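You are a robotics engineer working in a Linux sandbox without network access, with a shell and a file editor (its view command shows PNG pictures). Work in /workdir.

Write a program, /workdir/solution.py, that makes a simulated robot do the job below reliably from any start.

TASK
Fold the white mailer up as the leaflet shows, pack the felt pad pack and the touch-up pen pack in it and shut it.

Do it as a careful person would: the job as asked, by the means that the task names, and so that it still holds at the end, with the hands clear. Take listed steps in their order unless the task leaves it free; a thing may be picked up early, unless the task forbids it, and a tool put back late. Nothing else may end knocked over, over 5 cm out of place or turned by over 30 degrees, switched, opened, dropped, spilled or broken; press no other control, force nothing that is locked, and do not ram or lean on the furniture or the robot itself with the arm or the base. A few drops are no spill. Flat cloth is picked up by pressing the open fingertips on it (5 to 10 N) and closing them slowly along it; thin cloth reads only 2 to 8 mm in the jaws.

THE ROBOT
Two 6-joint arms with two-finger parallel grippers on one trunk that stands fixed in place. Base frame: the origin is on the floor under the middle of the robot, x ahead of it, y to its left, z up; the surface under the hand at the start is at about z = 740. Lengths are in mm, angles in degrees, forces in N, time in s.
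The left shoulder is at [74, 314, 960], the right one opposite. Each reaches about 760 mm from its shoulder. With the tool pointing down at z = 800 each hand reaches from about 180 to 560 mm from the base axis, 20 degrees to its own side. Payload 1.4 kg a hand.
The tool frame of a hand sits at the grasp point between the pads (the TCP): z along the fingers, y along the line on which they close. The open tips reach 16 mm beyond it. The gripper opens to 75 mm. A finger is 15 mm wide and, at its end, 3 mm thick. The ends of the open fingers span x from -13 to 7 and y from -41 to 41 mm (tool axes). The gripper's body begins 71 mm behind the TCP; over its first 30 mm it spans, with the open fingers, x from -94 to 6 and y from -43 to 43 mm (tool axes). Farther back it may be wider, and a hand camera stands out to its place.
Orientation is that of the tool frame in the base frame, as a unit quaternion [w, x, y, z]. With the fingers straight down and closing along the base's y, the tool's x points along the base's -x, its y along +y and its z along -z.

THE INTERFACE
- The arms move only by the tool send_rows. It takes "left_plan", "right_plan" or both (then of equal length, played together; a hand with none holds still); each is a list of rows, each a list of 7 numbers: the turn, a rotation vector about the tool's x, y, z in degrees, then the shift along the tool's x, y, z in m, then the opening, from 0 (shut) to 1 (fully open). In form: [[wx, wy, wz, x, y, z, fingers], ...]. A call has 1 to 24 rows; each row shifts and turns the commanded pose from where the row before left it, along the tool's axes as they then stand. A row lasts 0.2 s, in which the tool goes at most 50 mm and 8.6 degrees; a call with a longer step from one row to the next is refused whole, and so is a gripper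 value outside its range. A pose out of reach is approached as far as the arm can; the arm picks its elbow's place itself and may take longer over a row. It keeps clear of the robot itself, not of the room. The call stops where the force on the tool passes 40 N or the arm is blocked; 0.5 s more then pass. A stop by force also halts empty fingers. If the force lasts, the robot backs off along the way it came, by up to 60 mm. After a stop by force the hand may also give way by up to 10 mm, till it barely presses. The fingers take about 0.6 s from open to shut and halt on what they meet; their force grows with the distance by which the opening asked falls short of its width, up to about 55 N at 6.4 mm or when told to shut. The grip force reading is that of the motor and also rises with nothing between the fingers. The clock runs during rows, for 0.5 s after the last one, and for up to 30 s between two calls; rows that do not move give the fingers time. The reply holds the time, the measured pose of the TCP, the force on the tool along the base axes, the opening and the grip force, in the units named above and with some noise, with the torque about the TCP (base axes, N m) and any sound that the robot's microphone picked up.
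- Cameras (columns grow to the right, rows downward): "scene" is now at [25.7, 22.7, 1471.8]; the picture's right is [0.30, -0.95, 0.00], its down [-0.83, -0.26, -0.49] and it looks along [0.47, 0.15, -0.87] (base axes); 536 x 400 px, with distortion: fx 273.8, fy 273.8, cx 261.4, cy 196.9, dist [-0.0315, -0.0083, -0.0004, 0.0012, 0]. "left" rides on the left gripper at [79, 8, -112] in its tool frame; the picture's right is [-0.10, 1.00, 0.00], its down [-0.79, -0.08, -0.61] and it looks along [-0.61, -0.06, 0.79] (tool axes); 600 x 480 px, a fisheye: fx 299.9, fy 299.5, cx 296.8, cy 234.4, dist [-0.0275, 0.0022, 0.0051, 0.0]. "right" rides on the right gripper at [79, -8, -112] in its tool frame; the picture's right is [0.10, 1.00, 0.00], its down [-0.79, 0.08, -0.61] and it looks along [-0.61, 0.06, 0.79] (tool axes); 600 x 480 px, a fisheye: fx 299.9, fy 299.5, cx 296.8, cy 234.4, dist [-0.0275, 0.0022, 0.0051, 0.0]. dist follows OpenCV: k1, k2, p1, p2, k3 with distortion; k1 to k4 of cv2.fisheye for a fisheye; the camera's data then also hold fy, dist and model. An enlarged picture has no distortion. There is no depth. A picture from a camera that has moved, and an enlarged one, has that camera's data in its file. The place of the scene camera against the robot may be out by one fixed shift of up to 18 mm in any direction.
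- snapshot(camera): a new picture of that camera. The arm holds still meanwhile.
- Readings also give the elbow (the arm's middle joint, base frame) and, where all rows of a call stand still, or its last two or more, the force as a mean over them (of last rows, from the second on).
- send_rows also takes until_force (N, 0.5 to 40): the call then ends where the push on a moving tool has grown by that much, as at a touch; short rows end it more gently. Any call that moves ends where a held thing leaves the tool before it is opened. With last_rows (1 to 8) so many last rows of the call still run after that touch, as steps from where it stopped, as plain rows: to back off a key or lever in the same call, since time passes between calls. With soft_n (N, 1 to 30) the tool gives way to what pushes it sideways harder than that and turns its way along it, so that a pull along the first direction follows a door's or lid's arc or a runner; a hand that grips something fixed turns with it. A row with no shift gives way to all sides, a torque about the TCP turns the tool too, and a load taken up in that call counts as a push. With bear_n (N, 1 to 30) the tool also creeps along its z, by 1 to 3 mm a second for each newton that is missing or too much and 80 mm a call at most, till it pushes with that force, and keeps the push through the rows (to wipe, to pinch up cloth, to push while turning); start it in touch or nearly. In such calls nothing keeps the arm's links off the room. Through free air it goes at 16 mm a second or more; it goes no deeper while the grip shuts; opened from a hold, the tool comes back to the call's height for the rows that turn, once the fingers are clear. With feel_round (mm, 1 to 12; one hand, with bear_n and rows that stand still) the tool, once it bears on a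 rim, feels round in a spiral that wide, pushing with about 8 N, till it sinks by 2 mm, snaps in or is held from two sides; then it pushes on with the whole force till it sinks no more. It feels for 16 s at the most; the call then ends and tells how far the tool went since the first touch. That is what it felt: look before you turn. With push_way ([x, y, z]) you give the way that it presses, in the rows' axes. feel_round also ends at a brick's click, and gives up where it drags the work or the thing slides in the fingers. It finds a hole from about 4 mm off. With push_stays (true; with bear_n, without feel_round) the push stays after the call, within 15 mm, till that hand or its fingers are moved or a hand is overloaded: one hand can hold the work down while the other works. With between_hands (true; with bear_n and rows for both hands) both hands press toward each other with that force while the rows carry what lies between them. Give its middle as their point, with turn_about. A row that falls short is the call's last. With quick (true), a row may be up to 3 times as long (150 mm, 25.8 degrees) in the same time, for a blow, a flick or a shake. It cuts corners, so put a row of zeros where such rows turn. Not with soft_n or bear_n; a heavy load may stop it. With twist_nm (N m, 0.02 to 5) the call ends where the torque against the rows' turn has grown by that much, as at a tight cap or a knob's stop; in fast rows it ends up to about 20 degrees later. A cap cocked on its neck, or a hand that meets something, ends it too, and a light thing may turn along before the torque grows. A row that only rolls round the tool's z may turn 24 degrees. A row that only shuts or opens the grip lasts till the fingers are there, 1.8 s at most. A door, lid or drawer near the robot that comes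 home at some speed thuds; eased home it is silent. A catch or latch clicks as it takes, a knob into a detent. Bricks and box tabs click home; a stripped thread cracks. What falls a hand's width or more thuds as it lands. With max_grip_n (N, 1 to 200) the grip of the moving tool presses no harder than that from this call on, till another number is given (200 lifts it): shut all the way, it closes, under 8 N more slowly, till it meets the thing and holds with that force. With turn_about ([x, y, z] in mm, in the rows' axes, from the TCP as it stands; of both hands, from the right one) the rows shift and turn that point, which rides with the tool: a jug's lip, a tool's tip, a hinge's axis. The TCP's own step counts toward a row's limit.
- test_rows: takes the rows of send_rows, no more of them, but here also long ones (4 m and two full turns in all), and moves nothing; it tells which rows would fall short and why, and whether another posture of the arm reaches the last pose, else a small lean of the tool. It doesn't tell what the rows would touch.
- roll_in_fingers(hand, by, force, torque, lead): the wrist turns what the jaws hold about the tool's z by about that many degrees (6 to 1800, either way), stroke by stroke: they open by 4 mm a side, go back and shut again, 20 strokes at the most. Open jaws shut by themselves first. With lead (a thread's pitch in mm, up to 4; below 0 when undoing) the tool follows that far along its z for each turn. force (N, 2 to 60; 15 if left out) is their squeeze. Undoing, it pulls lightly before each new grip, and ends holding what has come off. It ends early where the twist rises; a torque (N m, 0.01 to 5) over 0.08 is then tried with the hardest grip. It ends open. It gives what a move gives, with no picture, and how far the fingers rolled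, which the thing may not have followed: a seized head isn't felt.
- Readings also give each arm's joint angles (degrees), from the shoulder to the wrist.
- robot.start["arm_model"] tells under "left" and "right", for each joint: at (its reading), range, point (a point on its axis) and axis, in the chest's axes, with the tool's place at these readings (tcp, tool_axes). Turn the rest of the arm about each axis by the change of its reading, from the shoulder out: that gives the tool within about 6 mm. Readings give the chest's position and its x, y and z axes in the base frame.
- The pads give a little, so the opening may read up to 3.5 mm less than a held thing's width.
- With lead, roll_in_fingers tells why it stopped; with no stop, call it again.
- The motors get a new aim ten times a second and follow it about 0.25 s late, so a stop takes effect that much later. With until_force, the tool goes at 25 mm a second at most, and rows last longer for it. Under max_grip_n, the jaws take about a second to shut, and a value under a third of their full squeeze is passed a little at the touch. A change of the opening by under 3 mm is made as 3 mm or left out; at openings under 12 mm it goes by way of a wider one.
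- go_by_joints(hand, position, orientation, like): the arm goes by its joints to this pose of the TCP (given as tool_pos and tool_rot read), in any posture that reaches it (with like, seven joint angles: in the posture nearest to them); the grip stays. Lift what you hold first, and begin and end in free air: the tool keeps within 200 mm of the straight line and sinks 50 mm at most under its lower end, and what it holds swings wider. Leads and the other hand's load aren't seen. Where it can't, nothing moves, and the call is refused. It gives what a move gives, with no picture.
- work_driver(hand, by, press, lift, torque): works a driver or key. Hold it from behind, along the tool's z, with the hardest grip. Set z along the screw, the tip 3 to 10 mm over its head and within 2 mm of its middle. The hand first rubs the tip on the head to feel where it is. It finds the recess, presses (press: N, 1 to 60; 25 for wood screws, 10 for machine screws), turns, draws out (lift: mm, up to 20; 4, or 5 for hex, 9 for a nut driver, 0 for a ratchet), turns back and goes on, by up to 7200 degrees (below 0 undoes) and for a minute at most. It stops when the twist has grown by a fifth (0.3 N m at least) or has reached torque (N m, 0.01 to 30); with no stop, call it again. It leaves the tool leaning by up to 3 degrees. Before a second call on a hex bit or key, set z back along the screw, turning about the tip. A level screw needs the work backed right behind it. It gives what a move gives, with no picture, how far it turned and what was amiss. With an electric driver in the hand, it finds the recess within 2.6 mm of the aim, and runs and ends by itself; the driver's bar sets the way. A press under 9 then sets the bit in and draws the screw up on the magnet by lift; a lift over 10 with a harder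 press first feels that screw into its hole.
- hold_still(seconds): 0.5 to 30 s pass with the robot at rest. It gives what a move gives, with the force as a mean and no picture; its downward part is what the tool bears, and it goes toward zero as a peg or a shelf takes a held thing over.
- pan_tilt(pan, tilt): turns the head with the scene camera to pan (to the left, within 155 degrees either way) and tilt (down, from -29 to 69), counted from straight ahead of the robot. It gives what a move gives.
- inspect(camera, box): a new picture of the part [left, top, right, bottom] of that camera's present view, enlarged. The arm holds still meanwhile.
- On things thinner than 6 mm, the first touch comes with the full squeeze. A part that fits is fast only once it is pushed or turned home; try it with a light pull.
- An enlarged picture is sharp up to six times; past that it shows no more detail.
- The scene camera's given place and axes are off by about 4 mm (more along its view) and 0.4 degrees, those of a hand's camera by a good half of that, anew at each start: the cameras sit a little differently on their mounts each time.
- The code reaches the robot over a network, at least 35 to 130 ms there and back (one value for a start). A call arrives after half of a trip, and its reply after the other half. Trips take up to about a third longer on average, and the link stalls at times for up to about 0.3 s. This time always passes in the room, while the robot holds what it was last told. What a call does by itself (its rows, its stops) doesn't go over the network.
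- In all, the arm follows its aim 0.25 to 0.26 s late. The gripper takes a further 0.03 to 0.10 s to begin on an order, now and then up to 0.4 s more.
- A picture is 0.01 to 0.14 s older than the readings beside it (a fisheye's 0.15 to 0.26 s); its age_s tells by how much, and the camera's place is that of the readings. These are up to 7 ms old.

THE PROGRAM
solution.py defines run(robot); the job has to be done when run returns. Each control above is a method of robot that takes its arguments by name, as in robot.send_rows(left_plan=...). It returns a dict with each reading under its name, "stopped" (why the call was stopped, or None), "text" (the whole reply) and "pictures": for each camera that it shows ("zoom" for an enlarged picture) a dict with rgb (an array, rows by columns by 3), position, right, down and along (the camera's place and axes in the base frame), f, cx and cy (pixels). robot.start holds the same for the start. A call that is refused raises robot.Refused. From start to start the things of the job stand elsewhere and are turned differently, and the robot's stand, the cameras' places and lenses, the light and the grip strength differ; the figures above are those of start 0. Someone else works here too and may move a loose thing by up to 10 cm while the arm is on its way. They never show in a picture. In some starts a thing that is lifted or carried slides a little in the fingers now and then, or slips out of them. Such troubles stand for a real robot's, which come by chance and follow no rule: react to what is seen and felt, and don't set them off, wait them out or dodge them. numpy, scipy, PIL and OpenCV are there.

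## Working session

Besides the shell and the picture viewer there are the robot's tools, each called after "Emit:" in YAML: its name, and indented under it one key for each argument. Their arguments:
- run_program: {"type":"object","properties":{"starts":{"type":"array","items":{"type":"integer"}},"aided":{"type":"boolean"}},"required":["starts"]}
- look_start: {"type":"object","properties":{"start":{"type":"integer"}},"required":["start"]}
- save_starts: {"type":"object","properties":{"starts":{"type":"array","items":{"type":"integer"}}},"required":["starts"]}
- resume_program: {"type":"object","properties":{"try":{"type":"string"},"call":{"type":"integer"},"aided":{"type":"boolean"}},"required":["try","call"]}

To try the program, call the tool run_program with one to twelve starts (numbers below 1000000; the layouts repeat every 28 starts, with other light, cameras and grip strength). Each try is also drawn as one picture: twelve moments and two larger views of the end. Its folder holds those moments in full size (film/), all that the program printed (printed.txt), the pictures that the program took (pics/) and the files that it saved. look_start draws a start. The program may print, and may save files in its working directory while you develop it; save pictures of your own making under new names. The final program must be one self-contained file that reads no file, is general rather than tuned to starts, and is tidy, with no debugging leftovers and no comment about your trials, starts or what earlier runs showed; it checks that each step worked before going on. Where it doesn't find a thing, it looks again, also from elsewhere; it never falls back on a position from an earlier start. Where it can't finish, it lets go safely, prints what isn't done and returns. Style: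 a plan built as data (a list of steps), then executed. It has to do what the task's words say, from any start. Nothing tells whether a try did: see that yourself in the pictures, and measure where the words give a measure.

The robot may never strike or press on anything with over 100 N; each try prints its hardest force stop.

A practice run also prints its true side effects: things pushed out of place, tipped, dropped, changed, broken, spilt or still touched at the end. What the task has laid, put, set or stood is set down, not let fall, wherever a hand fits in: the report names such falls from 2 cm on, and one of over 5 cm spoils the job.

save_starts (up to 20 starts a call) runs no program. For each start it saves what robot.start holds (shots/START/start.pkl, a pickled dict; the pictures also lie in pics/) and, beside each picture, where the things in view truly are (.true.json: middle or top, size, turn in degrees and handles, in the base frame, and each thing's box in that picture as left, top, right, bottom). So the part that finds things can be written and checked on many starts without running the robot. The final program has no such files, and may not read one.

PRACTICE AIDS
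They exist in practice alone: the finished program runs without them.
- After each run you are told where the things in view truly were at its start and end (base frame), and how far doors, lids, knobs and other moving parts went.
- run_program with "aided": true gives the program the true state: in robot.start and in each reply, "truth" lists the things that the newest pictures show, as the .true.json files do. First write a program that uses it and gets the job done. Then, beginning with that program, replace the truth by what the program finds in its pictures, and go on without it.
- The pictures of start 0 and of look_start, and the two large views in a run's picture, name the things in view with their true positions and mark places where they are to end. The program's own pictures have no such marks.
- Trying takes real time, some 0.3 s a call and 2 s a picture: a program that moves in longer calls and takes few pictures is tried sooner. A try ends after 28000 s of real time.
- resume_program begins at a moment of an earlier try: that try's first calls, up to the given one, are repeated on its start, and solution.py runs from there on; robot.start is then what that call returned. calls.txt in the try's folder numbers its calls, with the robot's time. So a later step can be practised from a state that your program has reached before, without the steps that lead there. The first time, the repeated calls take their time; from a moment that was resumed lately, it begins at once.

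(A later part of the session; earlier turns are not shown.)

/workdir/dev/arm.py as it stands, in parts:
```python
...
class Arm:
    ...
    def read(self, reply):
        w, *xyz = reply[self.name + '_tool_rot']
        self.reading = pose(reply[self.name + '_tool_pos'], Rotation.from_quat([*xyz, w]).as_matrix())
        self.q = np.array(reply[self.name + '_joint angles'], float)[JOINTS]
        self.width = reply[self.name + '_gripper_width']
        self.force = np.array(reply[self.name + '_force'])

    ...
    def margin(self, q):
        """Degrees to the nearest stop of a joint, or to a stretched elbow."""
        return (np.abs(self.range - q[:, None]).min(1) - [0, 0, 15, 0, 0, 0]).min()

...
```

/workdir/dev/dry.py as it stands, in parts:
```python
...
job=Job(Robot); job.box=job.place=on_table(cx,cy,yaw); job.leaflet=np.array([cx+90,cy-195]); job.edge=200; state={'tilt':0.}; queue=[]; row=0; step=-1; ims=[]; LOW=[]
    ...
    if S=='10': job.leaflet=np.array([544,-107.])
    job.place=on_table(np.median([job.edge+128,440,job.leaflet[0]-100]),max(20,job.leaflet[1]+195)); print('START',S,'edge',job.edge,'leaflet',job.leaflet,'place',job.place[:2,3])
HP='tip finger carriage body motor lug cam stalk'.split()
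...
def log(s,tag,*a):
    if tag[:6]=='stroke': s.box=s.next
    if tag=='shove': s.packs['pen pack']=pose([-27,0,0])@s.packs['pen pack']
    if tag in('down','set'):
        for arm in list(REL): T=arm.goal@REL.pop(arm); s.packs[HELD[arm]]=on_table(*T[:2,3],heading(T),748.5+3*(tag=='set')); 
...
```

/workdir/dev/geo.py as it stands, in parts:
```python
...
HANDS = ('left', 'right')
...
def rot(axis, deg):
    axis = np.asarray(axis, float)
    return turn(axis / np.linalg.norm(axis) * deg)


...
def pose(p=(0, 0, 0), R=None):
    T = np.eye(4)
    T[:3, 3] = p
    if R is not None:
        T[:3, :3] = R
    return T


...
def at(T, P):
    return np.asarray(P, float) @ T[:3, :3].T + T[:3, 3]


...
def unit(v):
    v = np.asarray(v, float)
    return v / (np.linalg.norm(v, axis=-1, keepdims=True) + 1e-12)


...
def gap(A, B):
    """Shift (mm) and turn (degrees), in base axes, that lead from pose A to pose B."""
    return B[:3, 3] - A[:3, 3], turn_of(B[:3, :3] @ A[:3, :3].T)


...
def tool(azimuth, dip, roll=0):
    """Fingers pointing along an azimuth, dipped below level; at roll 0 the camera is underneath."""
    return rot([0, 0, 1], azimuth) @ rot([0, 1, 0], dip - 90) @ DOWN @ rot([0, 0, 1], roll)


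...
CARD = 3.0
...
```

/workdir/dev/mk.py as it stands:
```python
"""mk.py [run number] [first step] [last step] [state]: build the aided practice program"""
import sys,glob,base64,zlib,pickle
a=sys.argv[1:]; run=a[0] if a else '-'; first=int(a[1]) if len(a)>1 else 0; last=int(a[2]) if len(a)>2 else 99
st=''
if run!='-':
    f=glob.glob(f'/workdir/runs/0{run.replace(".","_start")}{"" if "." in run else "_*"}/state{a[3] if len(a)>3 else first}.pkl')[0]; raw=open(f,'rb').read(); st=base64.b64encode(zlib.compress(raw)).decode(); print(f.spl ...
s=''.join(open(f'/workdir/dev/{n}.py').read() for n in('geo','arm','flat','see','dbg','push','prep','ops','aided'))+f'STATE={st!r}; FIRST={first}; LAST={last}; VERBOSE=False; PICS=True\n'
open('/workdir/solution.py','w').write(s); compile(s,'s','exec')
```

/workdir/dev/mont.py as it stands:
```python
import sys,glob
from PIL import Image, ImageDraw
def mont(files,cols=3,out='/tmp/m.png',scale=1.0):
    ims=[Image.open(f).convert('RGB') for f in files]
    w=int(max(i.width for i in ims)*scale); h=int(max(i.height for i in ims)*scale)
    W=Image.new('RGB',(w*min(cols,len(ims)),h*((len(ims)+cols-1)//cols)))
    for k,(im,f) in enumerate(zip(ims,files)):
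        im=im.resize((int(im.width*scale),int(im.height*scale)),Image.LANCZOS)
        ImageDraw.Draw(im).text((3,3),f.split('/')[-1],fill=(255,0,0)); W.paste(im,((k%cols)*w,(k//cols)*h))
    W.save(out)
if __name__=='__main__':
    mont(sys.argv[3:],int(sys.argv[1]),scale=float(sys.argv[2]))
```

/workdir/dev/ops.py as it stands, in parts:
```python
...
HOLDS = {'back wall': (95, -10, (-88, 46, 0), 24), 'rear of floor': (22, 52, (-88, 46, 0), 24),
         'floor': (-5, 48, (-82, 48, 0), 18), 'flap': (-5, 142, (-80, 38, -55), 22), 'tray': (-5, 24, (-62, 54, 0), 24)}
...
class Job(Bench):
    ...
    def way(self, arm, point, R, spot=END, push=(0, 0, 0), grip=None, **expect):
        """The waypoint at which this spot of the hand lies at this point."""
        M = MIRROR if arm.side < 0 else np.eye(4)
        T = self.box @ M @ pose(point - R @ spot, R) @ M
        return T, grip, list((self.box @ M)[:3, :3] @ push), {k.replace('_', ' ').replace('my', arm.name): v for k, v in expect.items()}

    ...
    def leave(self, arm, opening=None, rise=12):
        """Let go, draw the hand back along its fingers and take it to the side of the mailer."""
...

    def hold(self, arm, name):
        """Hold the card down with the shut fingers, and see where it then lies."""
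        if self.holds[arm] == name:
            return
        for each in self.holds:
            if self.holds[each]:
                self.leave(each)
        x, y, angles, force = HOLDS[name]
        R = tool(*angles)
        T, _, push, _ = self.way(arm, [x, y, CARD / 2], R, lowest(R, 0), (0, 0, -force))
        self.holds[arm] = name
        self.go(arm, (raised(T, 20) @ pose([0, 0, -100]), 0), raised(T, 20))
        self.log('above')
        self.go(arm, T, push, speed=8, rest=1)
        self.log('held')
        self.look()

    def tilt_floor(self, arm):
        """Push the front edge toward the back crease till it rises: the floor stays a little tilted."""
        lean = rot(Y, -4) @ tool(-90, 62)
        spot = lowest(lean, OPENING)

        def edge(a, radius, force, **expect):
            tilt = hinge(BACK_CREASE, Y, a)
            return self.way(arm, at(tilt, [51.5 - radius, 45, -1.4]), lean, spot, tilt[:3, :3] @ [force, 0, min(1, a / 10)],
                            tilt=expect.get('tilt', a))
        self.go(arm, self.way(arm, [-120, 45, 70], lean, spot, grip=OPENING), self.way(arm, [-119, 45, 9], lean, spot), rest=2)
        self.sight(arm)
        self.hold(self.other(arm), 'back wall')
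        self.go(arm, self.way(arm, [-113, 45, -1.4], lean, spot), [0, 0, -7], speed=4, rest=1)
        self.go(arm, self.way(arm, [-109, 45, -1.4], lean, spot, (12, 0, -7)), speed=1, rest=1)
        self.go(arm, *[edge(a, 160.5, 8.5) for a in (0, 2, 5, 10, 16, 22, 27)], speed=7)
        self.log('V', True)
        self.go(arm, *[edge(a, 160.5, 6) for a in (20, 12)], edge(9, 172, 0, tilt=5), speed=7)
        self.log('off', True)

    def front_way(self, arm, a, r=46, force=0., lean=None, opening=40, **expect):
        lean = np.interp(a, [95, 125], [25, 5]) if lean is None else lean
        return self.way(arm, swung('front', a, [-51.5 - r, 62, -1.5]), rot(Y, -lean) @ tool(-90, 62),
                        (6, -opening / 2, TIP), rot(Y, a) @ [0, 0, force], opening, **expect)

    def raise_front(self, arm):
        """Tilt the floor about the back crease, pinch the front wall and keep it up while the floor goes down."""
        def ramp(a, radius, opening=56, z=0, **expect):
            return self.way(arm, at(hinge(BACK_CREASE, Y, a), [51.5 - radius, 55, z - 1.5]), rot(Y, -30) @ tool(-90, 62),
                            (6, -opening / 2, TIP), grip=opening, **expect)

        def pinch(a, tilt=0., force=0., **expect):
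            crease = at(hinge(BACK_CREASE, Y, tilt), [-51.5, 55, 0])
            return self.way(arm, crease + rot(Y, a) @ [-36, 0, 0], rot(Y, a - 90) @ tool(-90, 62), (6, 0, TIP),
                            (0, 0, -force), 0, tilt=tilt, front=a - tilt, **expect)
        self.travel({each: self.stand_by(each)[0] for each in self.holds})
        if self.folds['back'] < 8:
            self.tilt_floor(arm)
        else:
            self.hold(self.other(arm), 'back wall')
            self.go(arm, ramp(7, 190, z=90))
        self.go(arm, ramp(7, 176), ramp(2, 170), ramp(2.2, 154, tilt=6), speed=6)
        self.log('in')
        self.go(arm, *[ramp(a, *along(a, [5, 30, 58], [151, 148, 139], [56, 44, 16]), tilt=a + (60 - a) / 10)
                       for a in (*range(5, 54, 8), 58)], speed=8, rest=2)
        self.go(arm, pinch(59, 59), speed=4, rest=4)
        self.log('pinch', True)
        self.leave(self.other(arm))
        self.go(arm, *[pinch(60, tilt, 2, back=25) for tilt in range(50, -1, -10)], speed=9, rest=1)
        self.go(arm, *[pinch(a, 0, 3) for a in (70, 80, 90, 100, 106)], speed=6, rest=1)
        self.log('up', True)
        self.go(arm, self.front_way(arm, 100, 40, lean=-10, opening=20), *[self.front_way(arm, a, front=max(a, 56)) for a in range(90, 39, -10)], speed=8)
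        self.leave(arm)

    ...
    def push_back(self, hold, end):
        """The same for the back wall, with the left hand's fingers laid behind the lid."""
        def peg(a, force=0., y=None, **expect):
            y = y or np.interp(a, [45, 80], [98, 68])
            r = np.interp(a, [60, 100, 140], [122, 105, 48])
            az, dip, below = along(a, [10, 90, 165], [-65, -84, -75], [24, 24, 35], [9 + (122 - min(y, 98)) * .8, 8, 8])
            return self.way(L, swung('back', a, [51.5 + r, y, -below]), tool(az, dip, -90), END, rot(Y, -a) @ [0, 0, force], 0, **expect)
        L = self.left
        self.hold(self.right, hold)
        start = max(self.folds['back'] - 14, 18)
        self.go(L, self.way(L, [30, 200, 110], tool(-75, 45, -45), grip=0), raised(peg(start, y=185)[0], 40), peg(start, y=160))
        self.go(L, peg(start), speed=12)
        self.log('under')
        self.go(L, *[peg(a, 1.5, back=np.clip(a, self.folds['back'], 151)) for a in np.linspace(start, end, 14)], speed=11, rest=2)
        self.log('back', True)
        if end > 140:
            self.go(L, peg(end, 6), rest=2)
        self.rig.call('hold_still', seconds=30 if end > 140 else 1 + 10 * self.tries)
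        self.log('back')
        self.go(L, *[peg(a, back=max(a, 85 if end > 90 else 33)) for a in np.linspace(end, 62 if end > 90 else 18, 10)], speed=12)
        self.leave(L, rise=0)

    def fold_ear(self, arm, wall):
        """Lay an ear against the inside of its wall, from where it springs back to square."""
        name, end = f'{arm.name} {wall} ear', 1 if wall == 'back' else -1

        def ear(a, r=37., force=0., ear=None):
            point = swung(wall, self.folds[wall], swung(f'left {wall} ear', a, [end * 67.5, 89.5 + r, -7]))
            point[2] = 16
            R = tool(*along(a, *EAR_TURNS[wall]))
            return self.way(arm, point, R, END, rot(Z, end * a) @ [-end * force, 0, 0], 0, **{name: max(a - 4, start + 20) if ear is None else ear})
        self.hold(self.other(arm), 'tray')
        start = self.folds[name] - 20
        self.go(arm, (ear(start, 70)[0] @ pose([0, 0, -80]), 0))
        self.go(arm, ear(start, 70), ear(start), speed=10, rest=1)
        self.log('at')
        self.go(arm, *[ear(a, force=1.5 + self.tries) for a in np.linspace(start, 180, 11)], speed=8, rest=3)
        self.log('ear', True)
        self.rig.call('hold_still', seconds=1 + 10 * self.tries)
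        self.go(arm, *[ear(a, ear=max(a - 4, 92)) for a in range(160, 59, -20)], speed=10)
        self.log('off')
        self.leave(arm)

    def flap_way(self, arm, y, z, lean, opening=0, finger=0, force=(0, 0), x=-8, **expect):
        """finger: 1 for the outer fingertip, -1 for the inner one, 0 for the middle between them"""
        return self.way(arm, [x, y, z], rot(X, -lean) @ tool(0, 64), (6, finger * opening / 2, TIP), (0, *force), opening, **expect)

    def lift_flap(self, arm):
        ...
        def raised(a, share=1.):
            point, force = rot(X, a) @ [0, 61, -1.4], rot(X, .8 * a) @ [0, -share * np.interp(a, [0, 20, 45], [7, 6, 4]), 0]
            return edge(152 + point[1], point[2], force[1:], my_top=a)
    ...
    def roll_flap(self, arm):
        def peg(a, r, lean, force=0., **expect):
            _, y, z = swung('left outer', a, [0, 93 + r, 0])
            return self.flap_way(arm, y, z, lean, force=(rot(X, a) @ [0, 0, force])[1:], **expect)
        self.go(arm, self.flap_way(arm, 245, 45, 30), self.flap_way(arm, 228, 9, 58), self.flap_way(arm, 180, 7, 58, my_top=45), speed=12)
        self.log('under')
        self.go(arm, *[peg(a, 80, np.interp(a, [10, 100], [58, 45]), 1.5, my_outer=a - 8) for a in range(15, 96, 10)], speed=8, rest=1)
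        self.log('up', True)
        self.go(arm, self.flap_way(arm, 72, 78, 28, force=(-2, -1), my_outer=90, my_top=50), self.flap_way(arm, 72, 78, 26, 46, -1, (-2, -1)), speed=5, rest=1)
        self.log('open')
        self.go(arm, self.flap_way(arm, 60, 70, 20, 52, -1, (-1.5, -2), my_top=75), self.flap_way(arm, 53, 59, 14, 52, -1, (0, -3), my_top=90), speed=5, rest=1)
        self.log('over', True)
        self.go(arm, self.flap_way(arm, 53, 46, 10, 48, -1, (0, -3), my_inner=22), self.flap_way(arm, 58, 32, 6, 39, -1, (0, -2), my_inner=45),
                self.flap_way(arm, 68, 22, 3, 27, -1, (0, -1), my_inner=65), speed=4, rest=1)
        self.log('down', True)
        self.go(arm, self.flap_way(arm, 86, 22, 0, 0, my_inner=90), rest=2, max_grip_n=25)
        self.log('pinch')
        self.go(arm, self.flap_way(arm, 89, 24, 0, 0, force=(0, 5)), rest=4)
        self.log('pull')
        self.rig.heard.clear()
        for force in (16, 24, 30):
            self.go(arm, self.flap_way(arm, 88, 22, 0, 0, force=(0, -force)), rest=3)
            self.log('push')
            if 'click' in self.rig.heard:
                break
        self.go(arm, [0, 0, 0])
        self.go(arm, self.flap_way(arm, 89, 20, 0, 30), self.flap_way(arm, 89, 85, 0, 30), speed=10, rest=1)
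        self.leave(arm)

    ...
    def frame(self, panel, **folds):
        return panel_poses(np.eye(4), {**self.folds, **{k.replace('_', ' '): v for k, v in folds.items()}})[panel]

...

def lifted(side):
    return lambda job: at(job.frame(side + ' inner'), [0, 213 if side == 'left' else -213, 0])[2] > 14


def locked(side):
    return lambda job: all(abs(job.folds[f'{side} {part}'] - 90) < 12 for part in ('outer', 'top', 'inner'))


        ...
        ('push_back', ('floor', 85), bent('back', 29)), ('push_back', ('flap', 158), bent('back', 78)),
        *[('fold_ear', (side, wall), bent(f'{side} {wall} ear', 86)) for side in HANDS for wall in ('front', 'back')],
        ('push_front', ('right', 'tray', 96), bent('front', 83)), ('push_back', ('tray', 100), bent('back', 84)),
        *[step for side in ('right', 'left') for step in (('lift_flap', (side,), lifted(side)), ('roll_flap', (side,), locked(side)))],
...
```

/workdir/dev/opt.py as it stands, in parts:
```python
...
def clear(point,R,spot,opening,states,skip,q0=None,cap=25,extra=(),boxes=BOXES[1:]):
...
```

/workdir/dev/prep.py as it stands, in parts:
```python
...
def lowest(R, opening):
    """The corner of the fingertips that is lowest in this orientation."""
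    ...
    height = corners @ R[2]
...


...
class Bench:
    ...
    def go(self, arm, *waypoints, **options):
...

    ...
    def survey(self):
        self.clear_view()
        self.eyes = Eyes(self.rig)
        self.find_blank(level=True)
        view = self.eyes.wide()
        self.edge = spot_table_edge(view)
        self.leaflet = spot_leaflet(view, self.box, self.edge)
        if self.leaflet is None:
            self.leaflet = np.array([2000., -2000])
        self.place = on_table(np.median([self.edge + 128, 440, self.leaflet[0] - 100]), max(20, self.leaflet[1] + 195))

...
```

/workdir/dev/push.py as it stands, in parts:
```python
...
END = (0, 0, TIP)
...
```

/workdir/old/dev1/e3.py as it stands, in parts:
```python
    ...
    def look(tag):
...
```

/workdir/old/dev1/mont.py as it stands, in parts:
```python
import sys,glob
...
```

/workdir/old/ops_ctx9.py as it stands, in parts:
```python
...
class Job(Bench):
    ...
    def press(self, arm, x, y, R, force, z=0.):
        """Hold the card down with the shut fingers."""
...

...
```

```bash
cd /workdir/dev; python - <<'EOF'
s=open('ops.py').read()
a=s.index("    def hold(self"); b=s.index("    def tilt_floor(")
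s=s[:a]+'''    def press(self, arm, name):
        """Hold the card down with the shut fingers, and see where it then lies."""
        other = self.other(arm)
        for each in (arm, other) if name == 'tray' else (arm,):
            if self.holds[each]:
                self.leave(each)
        x, y, angles, force = HOLDS[name]
        R = tool(*angles)
        T, _, push, _ = self.way(arm, [x, y, CARD / 2], R, lowest(R, 0), (0, 0, -force))
        self.holds[arm] = name
        self.go(arm, (raised(T, 25) @ pose([0, 0, -100]), 0), raised(T, 25))
        self.go(arm, T, push, speed=8, rest=1)
        self.log('held')
        if self.holds[other]:
            self.leave(other)
        self.look()

    def hold(self, arm, name):
        """Hold the mailer down. If it has been pushed off its place, draw it back under the fingertips."""
        if self.holds[arm] != name:
            self.press(arm, name)
        for _ in range(3):
            off = gap(self.box, self.place)[0]
            if name == 'flap' or np.linalg.norm(off) < 14:
                return
            push = list(arm.push)
            self.go(arm, [0, 0, -8], (pose(off) @ arm.goal, list(2.5 * unit(off) - 8 * Z)), speed=5, rest=2)
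            moved = (at(arm.now, END) - at(arm.goal, END)) * (X + Y)
            self.go(arm, (pose(moved) @ arm.goal, [0, 0, -8]), push, rest=1)
            self.box = pose(off + moved) @ self.box
            self.log('drawn')
            self.look()

'''+s[b:]
s=s.replace("self.hold(self.other(arm), 'back wall')","self.press(self.other(arm), 'back wall')")
s=s.replace("""        self.log('up', True)
        self.go(arm, self.front_way(arm, 100, 40""","""        self.log('up', True)
        self.press(self.other(arm), 'rear of floor')
        self.go(arm, self.front_way(arm, 100, 40""")
s=s.replace("raised(peg(start, y=185)[0], 40), peg(start, y=160))","raised(peg(start + 20, y=185)[0], 10), peg(start, y=160))")
open('ops.py','w').write(s)
EOF
for p in "460 30 5" "460 80 -6" "415 10 -6" "415 80 6"; do echo $p; python dry.py 6 24 $p l:-20 2>&1 | grep -v '^[0-9]' | sed 's/rows.*: //' | grep -o 'TROUBLE.*\|^ *o[0-9]*.*margin.*' | awk '{print $1,$(NF-2),$NF}' | sort -u | tr '\n' ';'; echo; done
```

```text
460 30 5

460 80 -6
TROUBLE ['ops167', 'prep42'];
415 10 -6

415 80 6
```

```bash
cd /workdir/dev; python - <<'EOF'
s=open('ops.py').read()
s=s.replace("tool(az, dip, -90), END, rot(Y, -a) @ [0, 0, force], 0, **expect)","tool(az + max(y - 98, 0) / 5, dip, -90), END, rot(Y, -a) @ [0, 0, force], 0, **expect)")
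open('ops.py','w').write(s)
EOF
cat > /tmp/reach.sh <<'EOF'
cd /workdir/dev
for p in "$@"; do (echo -n "$p: "; python dry.py 6 30 $p l:-20 2>&1 | grep -v '^[0-9]' | sed 's/rows.*: //' | grep -o 'TROUBLE.*\|^ *o[0-9]*.*margin.*' | awk '{if($1=="TROUBLE")print; else print $1,$(NF-2),$NF}' | sort -u | tr '\n' ';'; echo) ; done
EOF
bash /tmp/reach.sh "460 95 -7" "460 95 7" "460 10 -7" "410 95 -7"; python dry.py 8 9 l:7; python mk.py 68 6 20
```

```text
460 95 -7: TROUBLE the left arm does not reach [643. 195. 761.] (joints [ -5. 100.   4.  41.  28.  33.]) ['ops168', 'prep47', 'prep42'];
460 95 7: 
460 10 -7: o363 lJ4 4;
410 95 -7: o193 lJ6 2;o196 lJ6 5;o349 lJ4 3;
8 push_back ('floor', 85) row 331
   o165 rows 344-352: Rbody/right front ear:7@347 
   o168 rows 397-402: Lfinger-/left wing:1@402 
   o170 rows 403-431: Lfinger-/left wing:-7@418 
   o176 rows 432-450: Lfinger-/left wing:-7@439 
9 push_back ('flap', 158) row 478
   o165 rows 479-483: Rbody/right front ear:7@479 
   o170 rows 550-583: Lfinger-/left wing:-7@560 Ltip+/back:-3@581 Lfinger+/left back ear:6@581 
   o173 rows 584-586: Ltip+/back:-3@584 Lfinger+/left wing:4@584 Lfinger+/left back ear:6@584 
   o176 rows 587-606: Lfinger+/left wing:-6@598 
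068_start10 call 212
```

```bash
cd /workdir/dev; sed -i 's/np.median(\[self.edge + 128, 440,/np.median([self.edge + 128, 434,/' prep.py; sed -i 's/job.edge+128,440/job.edge+128,434/' dry.py; python mk.py 68 6 20
```

```text
068_start10 call 212
```

Emit:
resume_program:
  try: "068_start10"
  call: 212
  aided: true

```text
start 10: the program ran to its end; ended at 719 s after 205 calls; force stops 0; side effects: ck box is still touched; picture: runs/071_start10/film.png
truly, at the start (base frame, mm): white mailer middle [428.0, 120.0, 741.0], turned 158.0 degrees; felt pad pack middle [365.0, -318.0, 748.0], turned -48.0 degrees; white mailer inside top [426.0, 116.0, 743.0], turned 158.0 degrees; touch-up pen pack middle [378.0, 398.0, 748.0], turned 151.0 degrees; white mailer tuck flap middle [339.0, -97.0, 741.0], turned to -0.0 degrees (shut 90.0, open 0.0); white mailer lid middle [367.0, -27.0, 741.0], turned to -0.0 degrees (shut 90.0, open 0.0); white mailer right lid wing middle [272.0, 12.0, 741.0], turned to 0.0 degrees (shut 90.0, open 0.0); white mailer left lid wing middle [462.0, -67.0, 741.0], turned to 0.0 degrees (shut 90.0, open 0.0); white mailer right front ear middle [354.0, 236.0, 741.0], turned to -0.0 degrees (shut 90.0, open 0.0); white mailer back wall middle [397.0, 46.0, 741.0], turned to -0.0 degrees (shut 90.0, open 0.0); white mailer right outer wall middle [315.0, 167.0, 741.0], turned to -0.0 degrees (shut 90.0, open 0.0); white mailer right wall top middle [285.0, 179.0, 741.0], turned to -0.0 degrees (shut 90.0, open 0.0); white mailer right inner wall middle [256.0, 191.0, 741.0], turned to -0.0 degrees (shut 90.0, open 0.0); white mailer right back ear middle [294.0, 90.0, 741.0], turned to 0.0 degrees (shut 90.0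, open 0.0); white mailer front wall middle [458.0, 194.0, 741.0], turned to 0.0 degrees (shut 90.0, open 0.0); white mailer left back ear middle [502.0, 4.0, 741.0], turned to 0.0 degrees (shut 90.0, open 0.0)
truly, at the end (base frame, mm): white mailer middle [460.0, 79.0, 741.0], turned -89.0 degrees; felt pad pack middle [365.0, -318.0, 748.0], turned -48.0 degrees; white mailer inside top [464.0, 79.0, 743.0], turned -89.0 degrees; touch-up pen pack middle [427.0, 481.0, 748.0], turned 151.0 degrees; white mailer front wall middle [406.0, 78.0, 770.0], turned to 84.9 degrees (shut 90.0, open 0.0); white mailer left front ear middle [428.0, 166.0, 771.0], turned to 94.4 degrees (shut 90.0, open 0.0); white mailer back wall middle [514.0, 79.0, 771.0], turned to 85.8 degrees (shut 90.0, open 0.0); white mailer left outer wall middle [459.0, 201.0, 741.0], turned to 0.0 degrees (shut 90.0, open 0.0); white mailer lid middle [520.0, 79.0, 849.0], turned to 0.1 degrees (shut 90.0, open 0.0); white mailer left wall top middle [459.0, 234.0, 742.0], turned to 0.0 degrees (shut 90.0, open 0.0); white mailer right front ear middle [430.0, -10.0, 771.0], turned to 93.0 degrees (shut 90.0, open 0.0); white mailer right back ear middle [492.0, -8.0, 771.0], turned to 96.4 degrees (shut 90.0, open 0.0); white mailer left lid wing middle [513.0, 182.0, 850.0], turned to 14.1 degrees (shut 90.0, open 0.0); white mailer right outer wall middle [462.0, -39.0, 758.0], turned to 33.6 degrees (shut 90.0, open 0.0); white mailer left inner wall middle [458.0, 265.0, 742.0], turned to -0.0 degrees (shut 90.0, open 0.0); white mailer right inner wall middle [462.0, -44.0, 801.0], turned to 45.4 degrees (shut 90.0, open 0.0)
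truly, parts that move: white mailer tuck flap turns from 90 (shut) to 0 (open) degrees: -0 at the start, -9.7 to 0.6 on the way, -1.3 at the end; white mailer lid turns from 90 (shut) to 0 (open) degrees: -0 at the start, -0 to 6.8 on the way, 0.1 at the end; white mailer right lid wing turns from 90 (shut) to 0 (open) degrees: 0 at the start, 0 to 0.1 on the way, 0.1 at the end; white mailer left lid wing turns from 90 (shut) to 0 (open) degrees: 0 at the start, 0 to 20.8 on the way, 14.1 at the end; white mailer right front ear turns from 90 (shut) to 0 (open) degrees: -0 at the start, -24 to 172 on the way, 93 at the end; white mailer back wall turns from 90 (shut) to 0 (open) degrees: -0 at the start, -0 to 146.7 on the way, 85.8 at the end; white mailer right outer wall turns from 90 (shut) to 0 (open) degrees: -0 at the start, -0 to 90.6 on the way, 33.6 at the end; white mailer right wall top turns from 90 (shut) to 0 (open) degrees: -0 at the start, -0 to 98.3 on the way, 53.9 at the end
again 17 roll_flap ('right',)
TROUBLE 17 roll_flap not done
end call 417 front=85 back=86 tuck=-10 lfe=94 lbe=96 lw=14 rfe=93 rbe=96 ro=34 rt=93 ri=76
```

```bash
cd /workdir; sed -n '/== 7/,$p' runs/071_start10/log.txt | cut -c1-150
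```

```text
== 7 push_front ('right', 'rear of floor', 152) call 242 try 0
  246 front: front=142 lfe=-16 rfe=-16 y2 | r[  7 -56  30]w40
  247 front: front=145 lfe=-24 rfe=-24 | r[  8 -55  29]w40
  look [447.5  83.5] 1.3 front=86 back=24 lfe=-11 rfe=-11
== 8 push_back ('floor', 85) call 252 try 0
  254 held: front=86 lfe=-11 rfe=-11 | r[-10 -46  -1]w0
  look [447.4  83.2] 1.4 front=86 back=24 lfe=-11 rfe=-11
  260 under: y1 | l[177  98  12]w0
  263 back: back=82 lw=14 lid=7 @460,78,741 y0 | l[ 74  70 107]w0
  264 back:  | l[ 74  70 107]w0
  look [449.3  82.5] -0.4 front=86 back=39 lfe=-11 lw=14 rfe=-11
== 9 push_back ('flap', 158) call 269 try 0
  274 held: back=39 @460,78,742 | r[  -4 -142   -2]w0
  look [449.5  82.7] -0.2 front=86 back=39 lfe=-11 lw=14 rfe=-11
  277 under:  | l[174  98  30]w0
  280 back: back=139 lbe=-5 rbe=-5 @460,78,741 | l[16 66 36]w0
  282 back: back=147 lbe=-25 rbe=-25 | l[10 66 30]w0
  look [448.8  82.7] -0.3 front=86 back=87 lfe=-11 lbe=-5 lw=14 rfe=-11 rbe=-12
== 10 fold_ear ('left', 'front') call 287 try 0
  292 held: back=87 lbe=-12 rbe=-12 @459,78,741 | r[-10 -25  -4]w0
  look [448.5  82.7] -0.2 front=86 back=87 lfe=-11 lbe=-12 lw=14 rfe=-11 rbe=-12
  295 at: @460,78,741 | l[-76 118  16]w0
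  297 ear: front=74 lfe=170 | l[-46  54  16]w0
  299 off: lfe=94 | l[-24 115  15]w0
  look [448.7  82.7] -0.2 front=74 back=87 lfe=94 lbe=-12 lw=14 rfe=-11 rbe=-12
== 11 fold_ear ('left', 'back') call 303 try 0
  305 at: lbe=-14 | l[ 85 124  15]w0
  307 ear: back=72 lbe=172 | l[48 53 17]w0
  309 off: lbe=96 | l[ 25 115  16]w0
  look [448.7  82.9] -0.1 front=74 back=72 lfe=94 lbe=96 lw=14 rfe=-11 rbe=-12
== 12 fold_ear ('right', 'front') call 313 try 0
  318 held:  | l[-11  26  -2]w0
  look [448.7  83.1] -0.1 front=74 back=72 lfe=94 lbe=96 lw=14 rfe=-11 rbe=-12
  321 at:  | r[ -80 -117   16]w0
  323 ear: front=70 rfe=172 | r[-50 -52  16]w0
  325 off: rfe=96 | r[ -30 -113   14]w0
  look [448.7  82.9] -0.1 front=70 back=72 lfe=94 lbe=96 lw=14 rfe=96 rbe=-12
== 13 fold_ear ('right', 'back') call 329 try 0
  331 at: back=73 rbe=-18 | r[  89 -126   13]w0
  333 ear: back=67 rbe=172 | r[ 49 -50  17]w0
  335 off: rbe=96 | r[  30 -113   15]w0
  look [448.9  83.1] 0.1 front=70 back=67 lfe=94 lbe=96 lw=14 rfe=96 rbe=96
== 14 push_front ('right', 'tray', 96) call 339 try 0
  342 front: front=92 | r[-32 -56  57]w40
  343 front:  | r[-32 -56  57]w41
  look [448.9  83.1] 0.1 front=87 back=67 lfe=94 lbe=96 lw=14 rfe=96 rbe=96
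== 15 push_back ('tray', 100) call 348 try 0
  353 held: front=87 | r[-10 -26  -5]w0
  look [448.9  83.1] 0.1 front=87 back=67 lfe=94 lbe=96 lw=14 rfe=96 rbe=96
  356 under:  | l[142  91  86]w0
  358 back: back=93 lid=2 tuck=-10 y1 | l[ 53  69 107]w0
  359 back:  | l[ 53  69 107]w0
    360 {'the right forearm leant on something, up to 8 N': ''} None
  look [448.9  83.1] 0.3 front=87 back=88 tuck=-10 lfe=94 lbe=96 lw=14 rfe=96 rbe=96
== 16 lift_flap ('right',) call 364 try 0
  369 held: back=88 @460,79,741 | l[-9 27 -2]w0
  look [448.9  83.5] 0.3 front=87 back=88 tuck=-10 lfe=94 lbe=96 lw=14 rfe=96 rbe=96
  374 touch:  | r[ -23 -172    3]w75
  375 lift: ri=11 ro=10 rt=12 | r[ -23 -163   43]w75
  376 lift: back=87 ri=14 ro=6 rt=38 | r[ -24 -146   57]w75
  look [449.3  83.5] 0.3 front=87 back=87 tuck=-10 lfe=94 lbe=96 lw=14 rfe=96 rbe=96 rt=15
== 17 roll_flap ('right',) call 378 try 0
  379 under: ri=4 ro=5 rt=22 | r[  -2 -182    6]w0
  381 up: ri=5 ro=88 rt=25 | r[ -1 -85  83]w0
  382 open: rbe=97 ri=11 ro=91 rt=40 | r[ -1 -85  74]w46
  384 over: rt=78 | r[ -2 -77  55]w52
  386 down: rbe=94 rfe=94 ri=54 ro=90 rt=98 | r[ -1 -79  25]w27
  387 pinch: rbe=92 rfe=91 ri=63 rt=97 | r[  0 -81  25]w21
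  388 pull: rbe=91 ri=71 rt=91 | r[  1 -82  27]w20
  389 push: ri=75 ro=89 rt=89 | r[ -2 -85  22]w19
  390 push: ri=76 rt=88 | r[ -6 -87  19]w18
  391 push: ri=77 rt=87 | r[ -8 -88  14]w18
  look [449.3  83.3] 0.3 front=87 back=87 tuck=-10 lfe=94 lbe=96 lw=14 rfe=89 rbe=89 ro=51 rt=98 ri=46
== 17 roll_flap ('right',) call 397 try 1
  398 under: rbe=89 rfe=89 ri=46 ro=51 rt=54 | r[  -3 -181    8]w0
  400 up:  | r[ -3 -83  84]w0
  401 open: ri=53 ro=36 rt=63 | r[ -3 -88  70]w46
  403 over: rfe=88 ri=48 rt=76 | r[ -3 -81  57]w50
  405 down: back=86 front=86 rbe=101 rfe=100 ri=76 ro=19 rt=93 | r[ -3 -85  23]w27
  406 pinch: front=85 rbe=96 rfe=93 ri=77 ro=15 rt=89 | r[ -1 -85  25]w2
  407 pull: front=84 ro=14 | r[  0 -86  26]w2
  408 push: front=85 rbe=97 ri=78 ro=13 rt=88 | r[ -3 -88  20]w2
  409 push: rbe=98 rfe=94 ro=16 | r[ -5 -89  18]w2
  410 push: front=86 ro=17 rt=89 | r[ -7 -90  14]w2
  look [449.3  83.3] 0.3 front=85 back=86 tuck=-10 lfe=94 lbe=96 lw=14 rfe=93 rbe=96 ro=34 rt=93 ri=76
TROUBLE not done
  417 end: front=85 rbe=96 rfe=93 ro=34 | r[ -58 -228  129]w30
```

```bash
cd /workdir; ls runs | sed -n '40,56p' | tr '\n' ' '; grep -h -A6 "down:" runs/04[5-9]_*/printed.txt runs/05[0-2]_*/printed.txt 2>/dev/null | grep -B1 -A5 "pinch" | cut -c1-170 | head -50; ls runs/071_start10/pics/*zoom.png | tail -11 | tr '\n' ' '; python dev/mont.py 3 0.7 $(ls runs/071_start10/pics/*zoom.png | tail -10 | head -6)
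```

```text
035_start6 036_start6 037_start6 038_start6 039_start6 040_start6 041_start6 042_start6 043_start6 044_start6 045_start6 046_start6 047_start6 048_start6 049_start6 050_start6 051_start6   138 down: back=86 front=86 lbe=89 lfe=89 li=57 lo=89 lt=97 lw=6 | l[-0.  79.1 24.6]F[1. 1. 2.]w27
  139 pinch: front=85 li=69 lt=93 | l[ 0.4 81.3 24.6]F[-1.  2.  1.]w20
  140 pull: lbe=90 lfe=90 li=110 lo=90 lt=70 | l[ 1.2 87.2 27.6]F[-1. -0. -7.]w9
  141 push:  | l[-0.1 88.1 24.7]F[ 1. -2. 14.]w9
  142 push: lt=71 | l[-1.3 88.6 23.4]F[ 0. -1. 21.]w9
    143 {'heard': 'click'}
  143 push: lbe=89 lfe=89 li=100 lt=80 | l[-3.7 92.  19.3]F[-2.  0. 25.]w9
--
  172 down: rfe=83 | r[ -4.3 -82.5  23.2]F[-1. -1.  0.]w27
  173 pinch: rfe=90 | r[ -2.8 -86.9  25. ]F[-0. -2. -0.]w2
  174 pull: rfe=89 @447,-48,742 y8 | r[ -0.3 -89.9  27.2]F[ 0.  0. -9.]w2
  175 push: front=89 @447,-48,741 | r[ -4.7 -87.6  21.5]F[ 2.  0. 15.]w2
  176 push: front=90 | r[ -6.3 -88.5  19.5]F[-1. -0. 21.]w2
  177 push:  | r[ -9.1 -90.2  16.3]F[ 2.  0. 24.]w2
  look [447.  -47.8] front=89 back=88 lfe=89 lbe=89 lw=5 lo=90 lt=88 li=91 rfe=89 rbe=94 rw=6
--
  173 down: rbe=93 rfe=93 ri=54 rt=99 rw=4 | r[ -0.3 -79.4  25. ]F[2. 1. 2.]w27
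  174 pinch: rbe=91 rfe=91 ri=62 ro=89 rt=98 rw=5 | r[ -0.4 -81.1  24.9]F[-1. -2. -1.]w21
  175 pull: rbe=90 rfe=90 ri=110 ro=90 rt=70 | r[  0.6 -87.9  28.7]F[ 5.  2. -7.]w9
  176 push: ri=108 rt=72 | r[ -3.8 -87.3  23.1]F[-1. -0. 21.]w9
    177 {'heard': 'click'}
  177 push: back=89 front=89 ri=100 rt=81 | r[ -6.8 -89.8  19.7]F[-2. -0. 25.]w9
  look [457.  -28.4] front=89 back=89 lfe=89 lbe=89 lw=5 lo=90 lt=82 li=97 rfe=89 rbe=89 rw=5 ro=90 rt=80 ri=99
runs/071_start10/pics/422_zoom.png runs/071_start10/pics/430_zoom.png runs/071_start10/pics/434_zoom.png runs/071_start10/pics/437_zoom.png runs/071_start10/pics/439_zoom.png runs/071_start10/pics/450_zoom.png runs/071_start10/pics/453_zoom.png runs/071_start10/pics/457_zoom.png runs/071_start10/pics/459_zoom.png runs/071_start10/pics/470_zoom.png runs/071_start10/pics/471_zoom.png 
```

View /tmp/m.png

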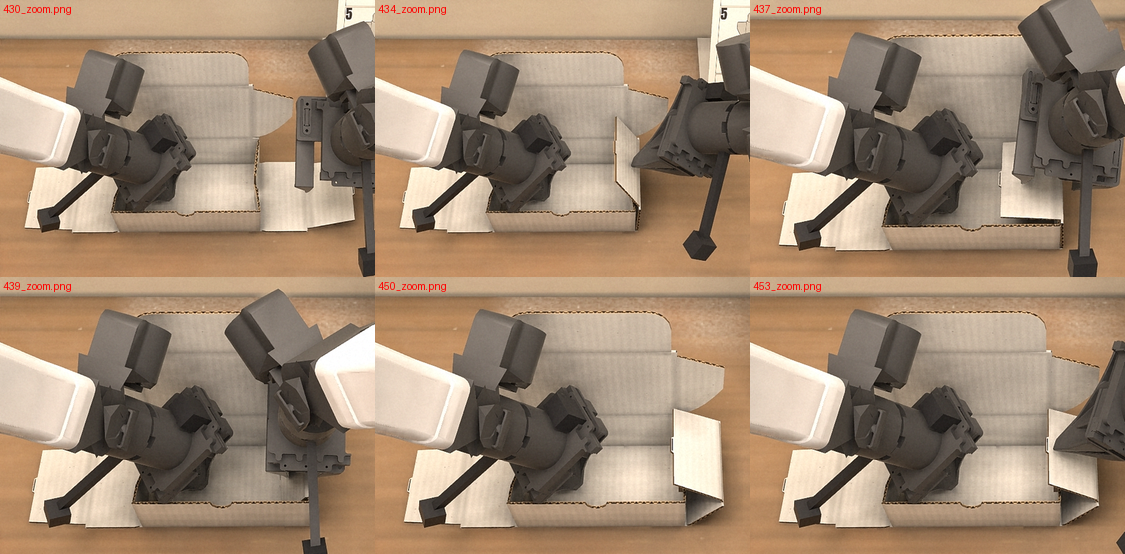

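```bash
cd /workdir/dev; python - <<'EOF'
s=open('ops.py').read()
old=s[s.index("        self.go(arm, self.flap_way(arm, 89, 24, 0, 0, force=(0, 5)), rest=4)"):s.index("        self.rig.heard.clear()")]
s=s.replace(old,"""        for lean, pull in ((12, 4), (18, 6), (24, 8), (24, 10)):
            self.go(arm, self.flap_way(arm, 88, 25, lean, 0, force=(0, pull)), rest=2)
            self.log('rock')
            self.go(arm, self.flap_way(arm, 89, 24, 0, 0, force=(0, pull)), rest=3)
            self.log('pull')
            if arm.width < 12:
                break
""")
s=s.replace("('push_back', ('tray', 100)","('push_back', ('flap', 100)")
open('ops.py','w').write(s)
EOF
python dry.py 15 15 l:7 b:1; python mk.py 71 17 20
```

```text
15 push_back ('flap', 100) row 1094
   o165 rows 1095-1107: Lcarriage-/front:5@1095 
   o165 rows 1108-1117: Lcarriage-/front:5@1108 
   o165 rows 1118-1123: Lcarriage-/front:5@1118 
   o170 rows 1167-1182: Lfinger+/left wing:-6@1174 
   o176 rows 1183-1192: Lfinger+/left wing:-6@1186 
071_start10 call 378
```

Emit:
resume_program:
  try: "071_start10"
  call: 378
  aided: true

```text
start 10: the program ran to its end; ended at 744 s after 50 calls; force stops 1, the hardest at 46 N; side effects: ck box is still touched; ck box left inner is still touched; picture: runs/072_start10/film.png
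truly, at the start (base frame, mm): white mailer middle [428.0, 120.0, 741.0], turned 158.0 degrees; felt pad pack middle [365.0, -318.0, 748.0], turned -48.0 degrees; white mailer inside top [426.0, 116.0, 743.0], turned 158.0 degrees; touch-up pen pack middle [378.0, 398.0, 748.0], turned 151.0 degrees; white mailer tuck flap middle [339.0, -97.0, 741.0], turned to -0.0 degrees (shut 90.0, open 0.0); white mailer lid middle [367.0, -27.0, 741.0], turned to -0.0 degrees (shut 90.0, open 0.0); white mailer right lid wing middle [272.0, 12.0, 741.0], turned to 0.0 degrees (shut 90.0, open 0.0); white mailer left lid wing middle [462.0, -67.0, 741.0], turned to 0.0 degrees (shut 90.0, open 0.0); white mailer right front ear middle [354.0, 236.0, 741.0], turned to -0.0 degrees (shut 90.0, open 0.0); white mailer back wall middle [397.0, 46.0, 741.0], turned to -0.0 degrees (shut 90.0, open 0.0); white mailer right outer wall middle [315.0, 167.0, 741.0], turned to -0.0 degrees (shut 90.0, open 0.0); white mailer right wall top middle [285.0, 179.0, 741.0], turned to -0.0 degrees (shut 90.0, open 0.0); white mailer right inner wall middle [256.0, 191.0, 741.0], turned to -0.0 degrees (shut 90.0, open 0.0); white mailer right back ear middle [294.0, 90.0, 741.0], turned to 0.0 degrees (shut 90.0, open 0.0); white mailer front wall middle [458.0, 194.0, 741.0], turned to 0.0 degrees (shut 90.0, open 0.0); white mailer left back ear middle [502.0, 4.0, 741.0], turned to 0.0 degrees (shut 90.0, open 0.0)
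truly, at the end (base frame, mm): white mailer middle [464.0, 66.0, 741.0], turned -88.0 degrees; felt pad pack middle [365.0, -318.0, 748.0], turned -48.0 degrees; white mailer inside top [468.0, 66.0, 743.0], turned -88.0 degrees; touch-up pen pack middle [427.0, 481.0, 748.0], turned 151.0 degrees; white mailer left wall top middle [460.0, 164.0, 803.0], turned to 15.7 degrees (shut 90.0, open 0.0); white mailer left inner wall middle [460.0, 157.0, 833.0], turned to 3.1 degrees (shut 90.0, open 0.0); white mailer front wall middle [412.0, 64.0, 770.0], turned to 88.5 degrees (shut 90.0, open 0.0); white mailer left outer wall middle [460.0, 162.0, 771.0], turned to 84.7 degrees (shut 90.0, open 0.0); white mailer back wall middle [517.0, 68.0, 771.0], turned to 87.2 degrees (shut 90.0, open 0.0); white mailer left front ear middle [430.0, 152.0, 770.0], turned to 97.3 degrees (shut 90.0, open 0.0); white mailer right inner wall middle [468.0, -20.0, 772.0], turned to 98.8 degrees (shut 90.0, open 0.0); white mailer left back ear middle [491.0, 154.0, 770.0], turned to 96.6 degrees (shut 90.0, open 0.0); white mailer left lid wing middle [497.0, 149.0, 851.0], turned to 92.5 degrees (shut 90.0, open 0.0); white mailer right front ear middle [438.0, -25.0, 770.0], turned to 89.4 degrees (shut 90.0, open 0.0); white mailer right outer wall middle [468.0, -27.0, 771.0], turned to 89.6 degrees (shut 90.0, open 0.0); white mailer right back ear middle [498.0, -23.0, 770.0], turned to 89.4 degrees (shut 90.0, open 0.0)
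truly, parts that move: white mailer tuck flap turns from 90 (shut) to 0 (open) degrees: -0 at the start, -9.7 to 0.6 on the way, -1.3 at the end; white mailer lid turns from 90 (shut) to 0 (open) degrees: -0 at the start, -0 to 6.8 on the way, 0.1 at the end; white mailer right lid wing turns from 90 (shut) to 0 (open) degrees: 0 at the start, 0 to 0.1 on the way, 0.1 at the end; white mailer left lid wing turns from 90 (shut) to 0 (open) degrees: 0 at the start, 0 to 92.5 on the way, 92.5 at the end; white mailer right front ear turns from 90 (shut) to 0 (open) degrees: -0 at the start, -24 to 172 on the way, 89.4 at the end; white mailer back wall turns from 90 (shut) to 0 (open) degrees: -0 at the start, -0 to 146.7 on the way, 87.2 at the end; white mailer right outer wall turns from 90 (shut) to 0 (open) degrees: -0 at the start, -0 to 90.6 on the way, 89.6 at the end; white mailer right wall top turns from 90 (shut) to 0 (open) degrees: -0 at the start, -0 to 98.3 on the way, 80.4 at the end
again 18 lift_flap ('left',)
TROUBLE 19 roll_flap stopped in row 3 (left hand): the force on the tool passed its limit at 46 N (the readings are from after the stop); the commanded pose is now the measured one
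end call 428 front=88 back=88 tuck=-10 lfe=94 lbe=96 lw=14 lt=15 rfe=90 rbe=90 ro=90 rt=80 ri=99
```

```bash
cd /workdir; grep -v "^  look" runs/072_start10/log.txt | cut -c1-150
```

```text
== 17 roll_flap ('right',) call 378 try 0
  379 under: back=87 front=87 lbe=96 lfe=94 rbe=96 rfe=96 ri=4 ro=5 rt=22 @460,79,741 y1 t0 | r[  -2 -182    6]w0
  381 up: ro=88 rt=24 | r[ -2 -85  82]w0
  382 open: rbe=97 ri=11 ro=91 rt=41 | r[  0 -85  74]w46
  384 over: rbe=96 ri=12 rt=79 | r[ -1 -77  54]w52
  386 down: back=88 rbe=94 rfe=94 ri=57 ro=90 rt=98 | r[  0 -80  24]w25
  387 pinch: rbe=89 rfe=89 ri=66 rt=95 | r[  0 -81  25]w20
  388 rock: ri=95 ro=89 rt=76 | r[  1 -86  27]w15
  389 pull: rbe=90 rfe=90 ri=110 ro=90 rt=70 | r[  0 -87  29]w9
  390 push: rt=71 | r[ -2 -89  23]w9
  391 push: ri=104 rt=76 | r[ -5 -93  20]w9
    392 {'heard': 'click'} None
  392 push: front=88 ri=100 rt=81 | r[ -7 -94  15]w9
== 18 lift_flap ('left',) call 398 try 0
  403 held: ri=99 rt=80 @460,78,741 | r[ -8 -26  -4]w0
  408 touch:  | l[-20 172   3]w75
  409 lift: li=10 lo=10 lt=11 | l[-19 164  44]w75
  410 lift: li=-2 lt=5 | l[-22 137  58]w74
== 18 lift_flap ('left',) call 412 try 1
  416 touch:  | l[-19 173   3]w75
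  417 lift: li=9 lo=8 lt=19 | l[-19 162  43]w75
  418 lift: li=14 lo=7 lt=38 | l[-19 145  58]w75
== 19 roll_flap ('left',) call 420 try 0
  421 under: li=3 lo=4 lt=20 | l[ -1 185   6]w0
  423 up: back=83 li=-9 lo=86 lt=-10 lw=44 rbe=89 rfe=89 | l[  3 102  72]w0
  424 open: back=85 lbe=101 lfe=107 li=-4 lo=91 lt=9 lw=90 @461,77,741 | l[  2 109  65]w45
  426 over: lbe=106 lfe=118 li=-11 lt=23 y0 | l[  3 110  58]w51
    427 {} stopped in row 3 (left hand): the force on the tool passed its limit at 46 N (the readings are from after the stop); the commanded pose is 
TROUBLE stopped in row 3 (left hand): the force on the tool passed its limit at 46 N (the readings are from after the stop); the commanded pose is now
  428 end: back=87 lbe=97 lfe=98 li=3 lo=85 lt=16 lw=92 @464,66,741 y2 | l[  3 115  58]w50
```

```bash
cd /workdir/dev; python - <<'EOF'
s=open('ops.py').read()
s=s.replace("np.interp(a, [0, 20, 45], [7, 6, 4])","np.interp(a, [0, 45], [7, 6])")
s=s.replace("[-65, -84, -75], [24, 24, 35]","[-65, -93, -75], [24, 24, 35]")
s=s.replace("    def fold_ear(self",'''    def spread_wing(self, arm):
        """A wing that leans in would catch the side flap, so bend it back."""
        def wing(a, d=38, **expect):
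            point = at(self.frame('left wing', left_wing=a), [164, 81 + d, 7])
            return self.way(arm, point, tool(np.interp(a, [0, 90], [-45, 10]), 38), grip=0, **expect)
        self.hold(self.other(arm), 'flap' if self.holds[self.other(arm)] == 'flap' else 'tray')
        start = self.folds[arm.name + ' wing'] + 18
        self.go(arm, wing(start, 80), wing(start))
        self.go(arm, *[wing(a, my_wing=min(a, start - 18)) for a in np.linspace(start, -24 - 10 * self.tries, 6)], speed=6, rest=3)
        self.log('spread', True)
        self.go(arm, wing(0, my_wing=0), wing(20), speed=8)
        self.leave(arm)

    def fold_ear(self''')
s=s.replace("""        *[('fold_ear',""","""        *[('spread_wing', (side,), spread(side)) for side in HANDS],
        *[('fold_ear',""")
s=s.replace("def lifted(","""def spread(side):
    return lambda job: job.folds[side + ' wing'] < 4


def lifted(""")
s=s.replace("""all(abs(job.folds[f'{side} {part}'] - 90) < 12 for part in ('outer', 'top', 'inner'))""","""job.folds[side + ' outer'] > 84 and job.folds[side + ' top'] + job.folds[side + ' inner'] > 170""")
open('ops.py','w').write(s)
EOF
(python dry.py 9 11 l:7;python dry.py 17 17 l:7)| cut -c1-150; python mk.py 71 10 24
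```

```text
9 push_back ('flap', 158) row 478
   o165 rows 479-483: Rbody/right front ear:7@479 
   o170 rows 550-583: Lfinger-/left wing:-7@558 Ltip+/back:-3@581 Lfinger+/left back ear:6@581 
   o173 rows 584-586: Ltip+/back:-3@584 Lfinger+/left wing:4@584 Lfinger+/left back ear:6@584 
   o176 rows 587-606: Lfinger+/left wing:2@596 
10 spread_wing ('left',) row 625
11 spread_wing ('right',) row 662
   o184 rows 700-709: Lcarriage-/front:5@703 
17 push_back ('flap', 100) row 1213
   o165 rows 1237-1242: Lcarriage-/front:5@1237 
   o170 rows 1286-1301: Lfinger-/left wing:2@1293 
   o176 rows 1302-1311: Lfinger-/left wing:2@1305 
071_start10 call 287
```

```bash
cd /workdir/dev; python mk.py 71 10
```

```text
071_start10 call 287
```

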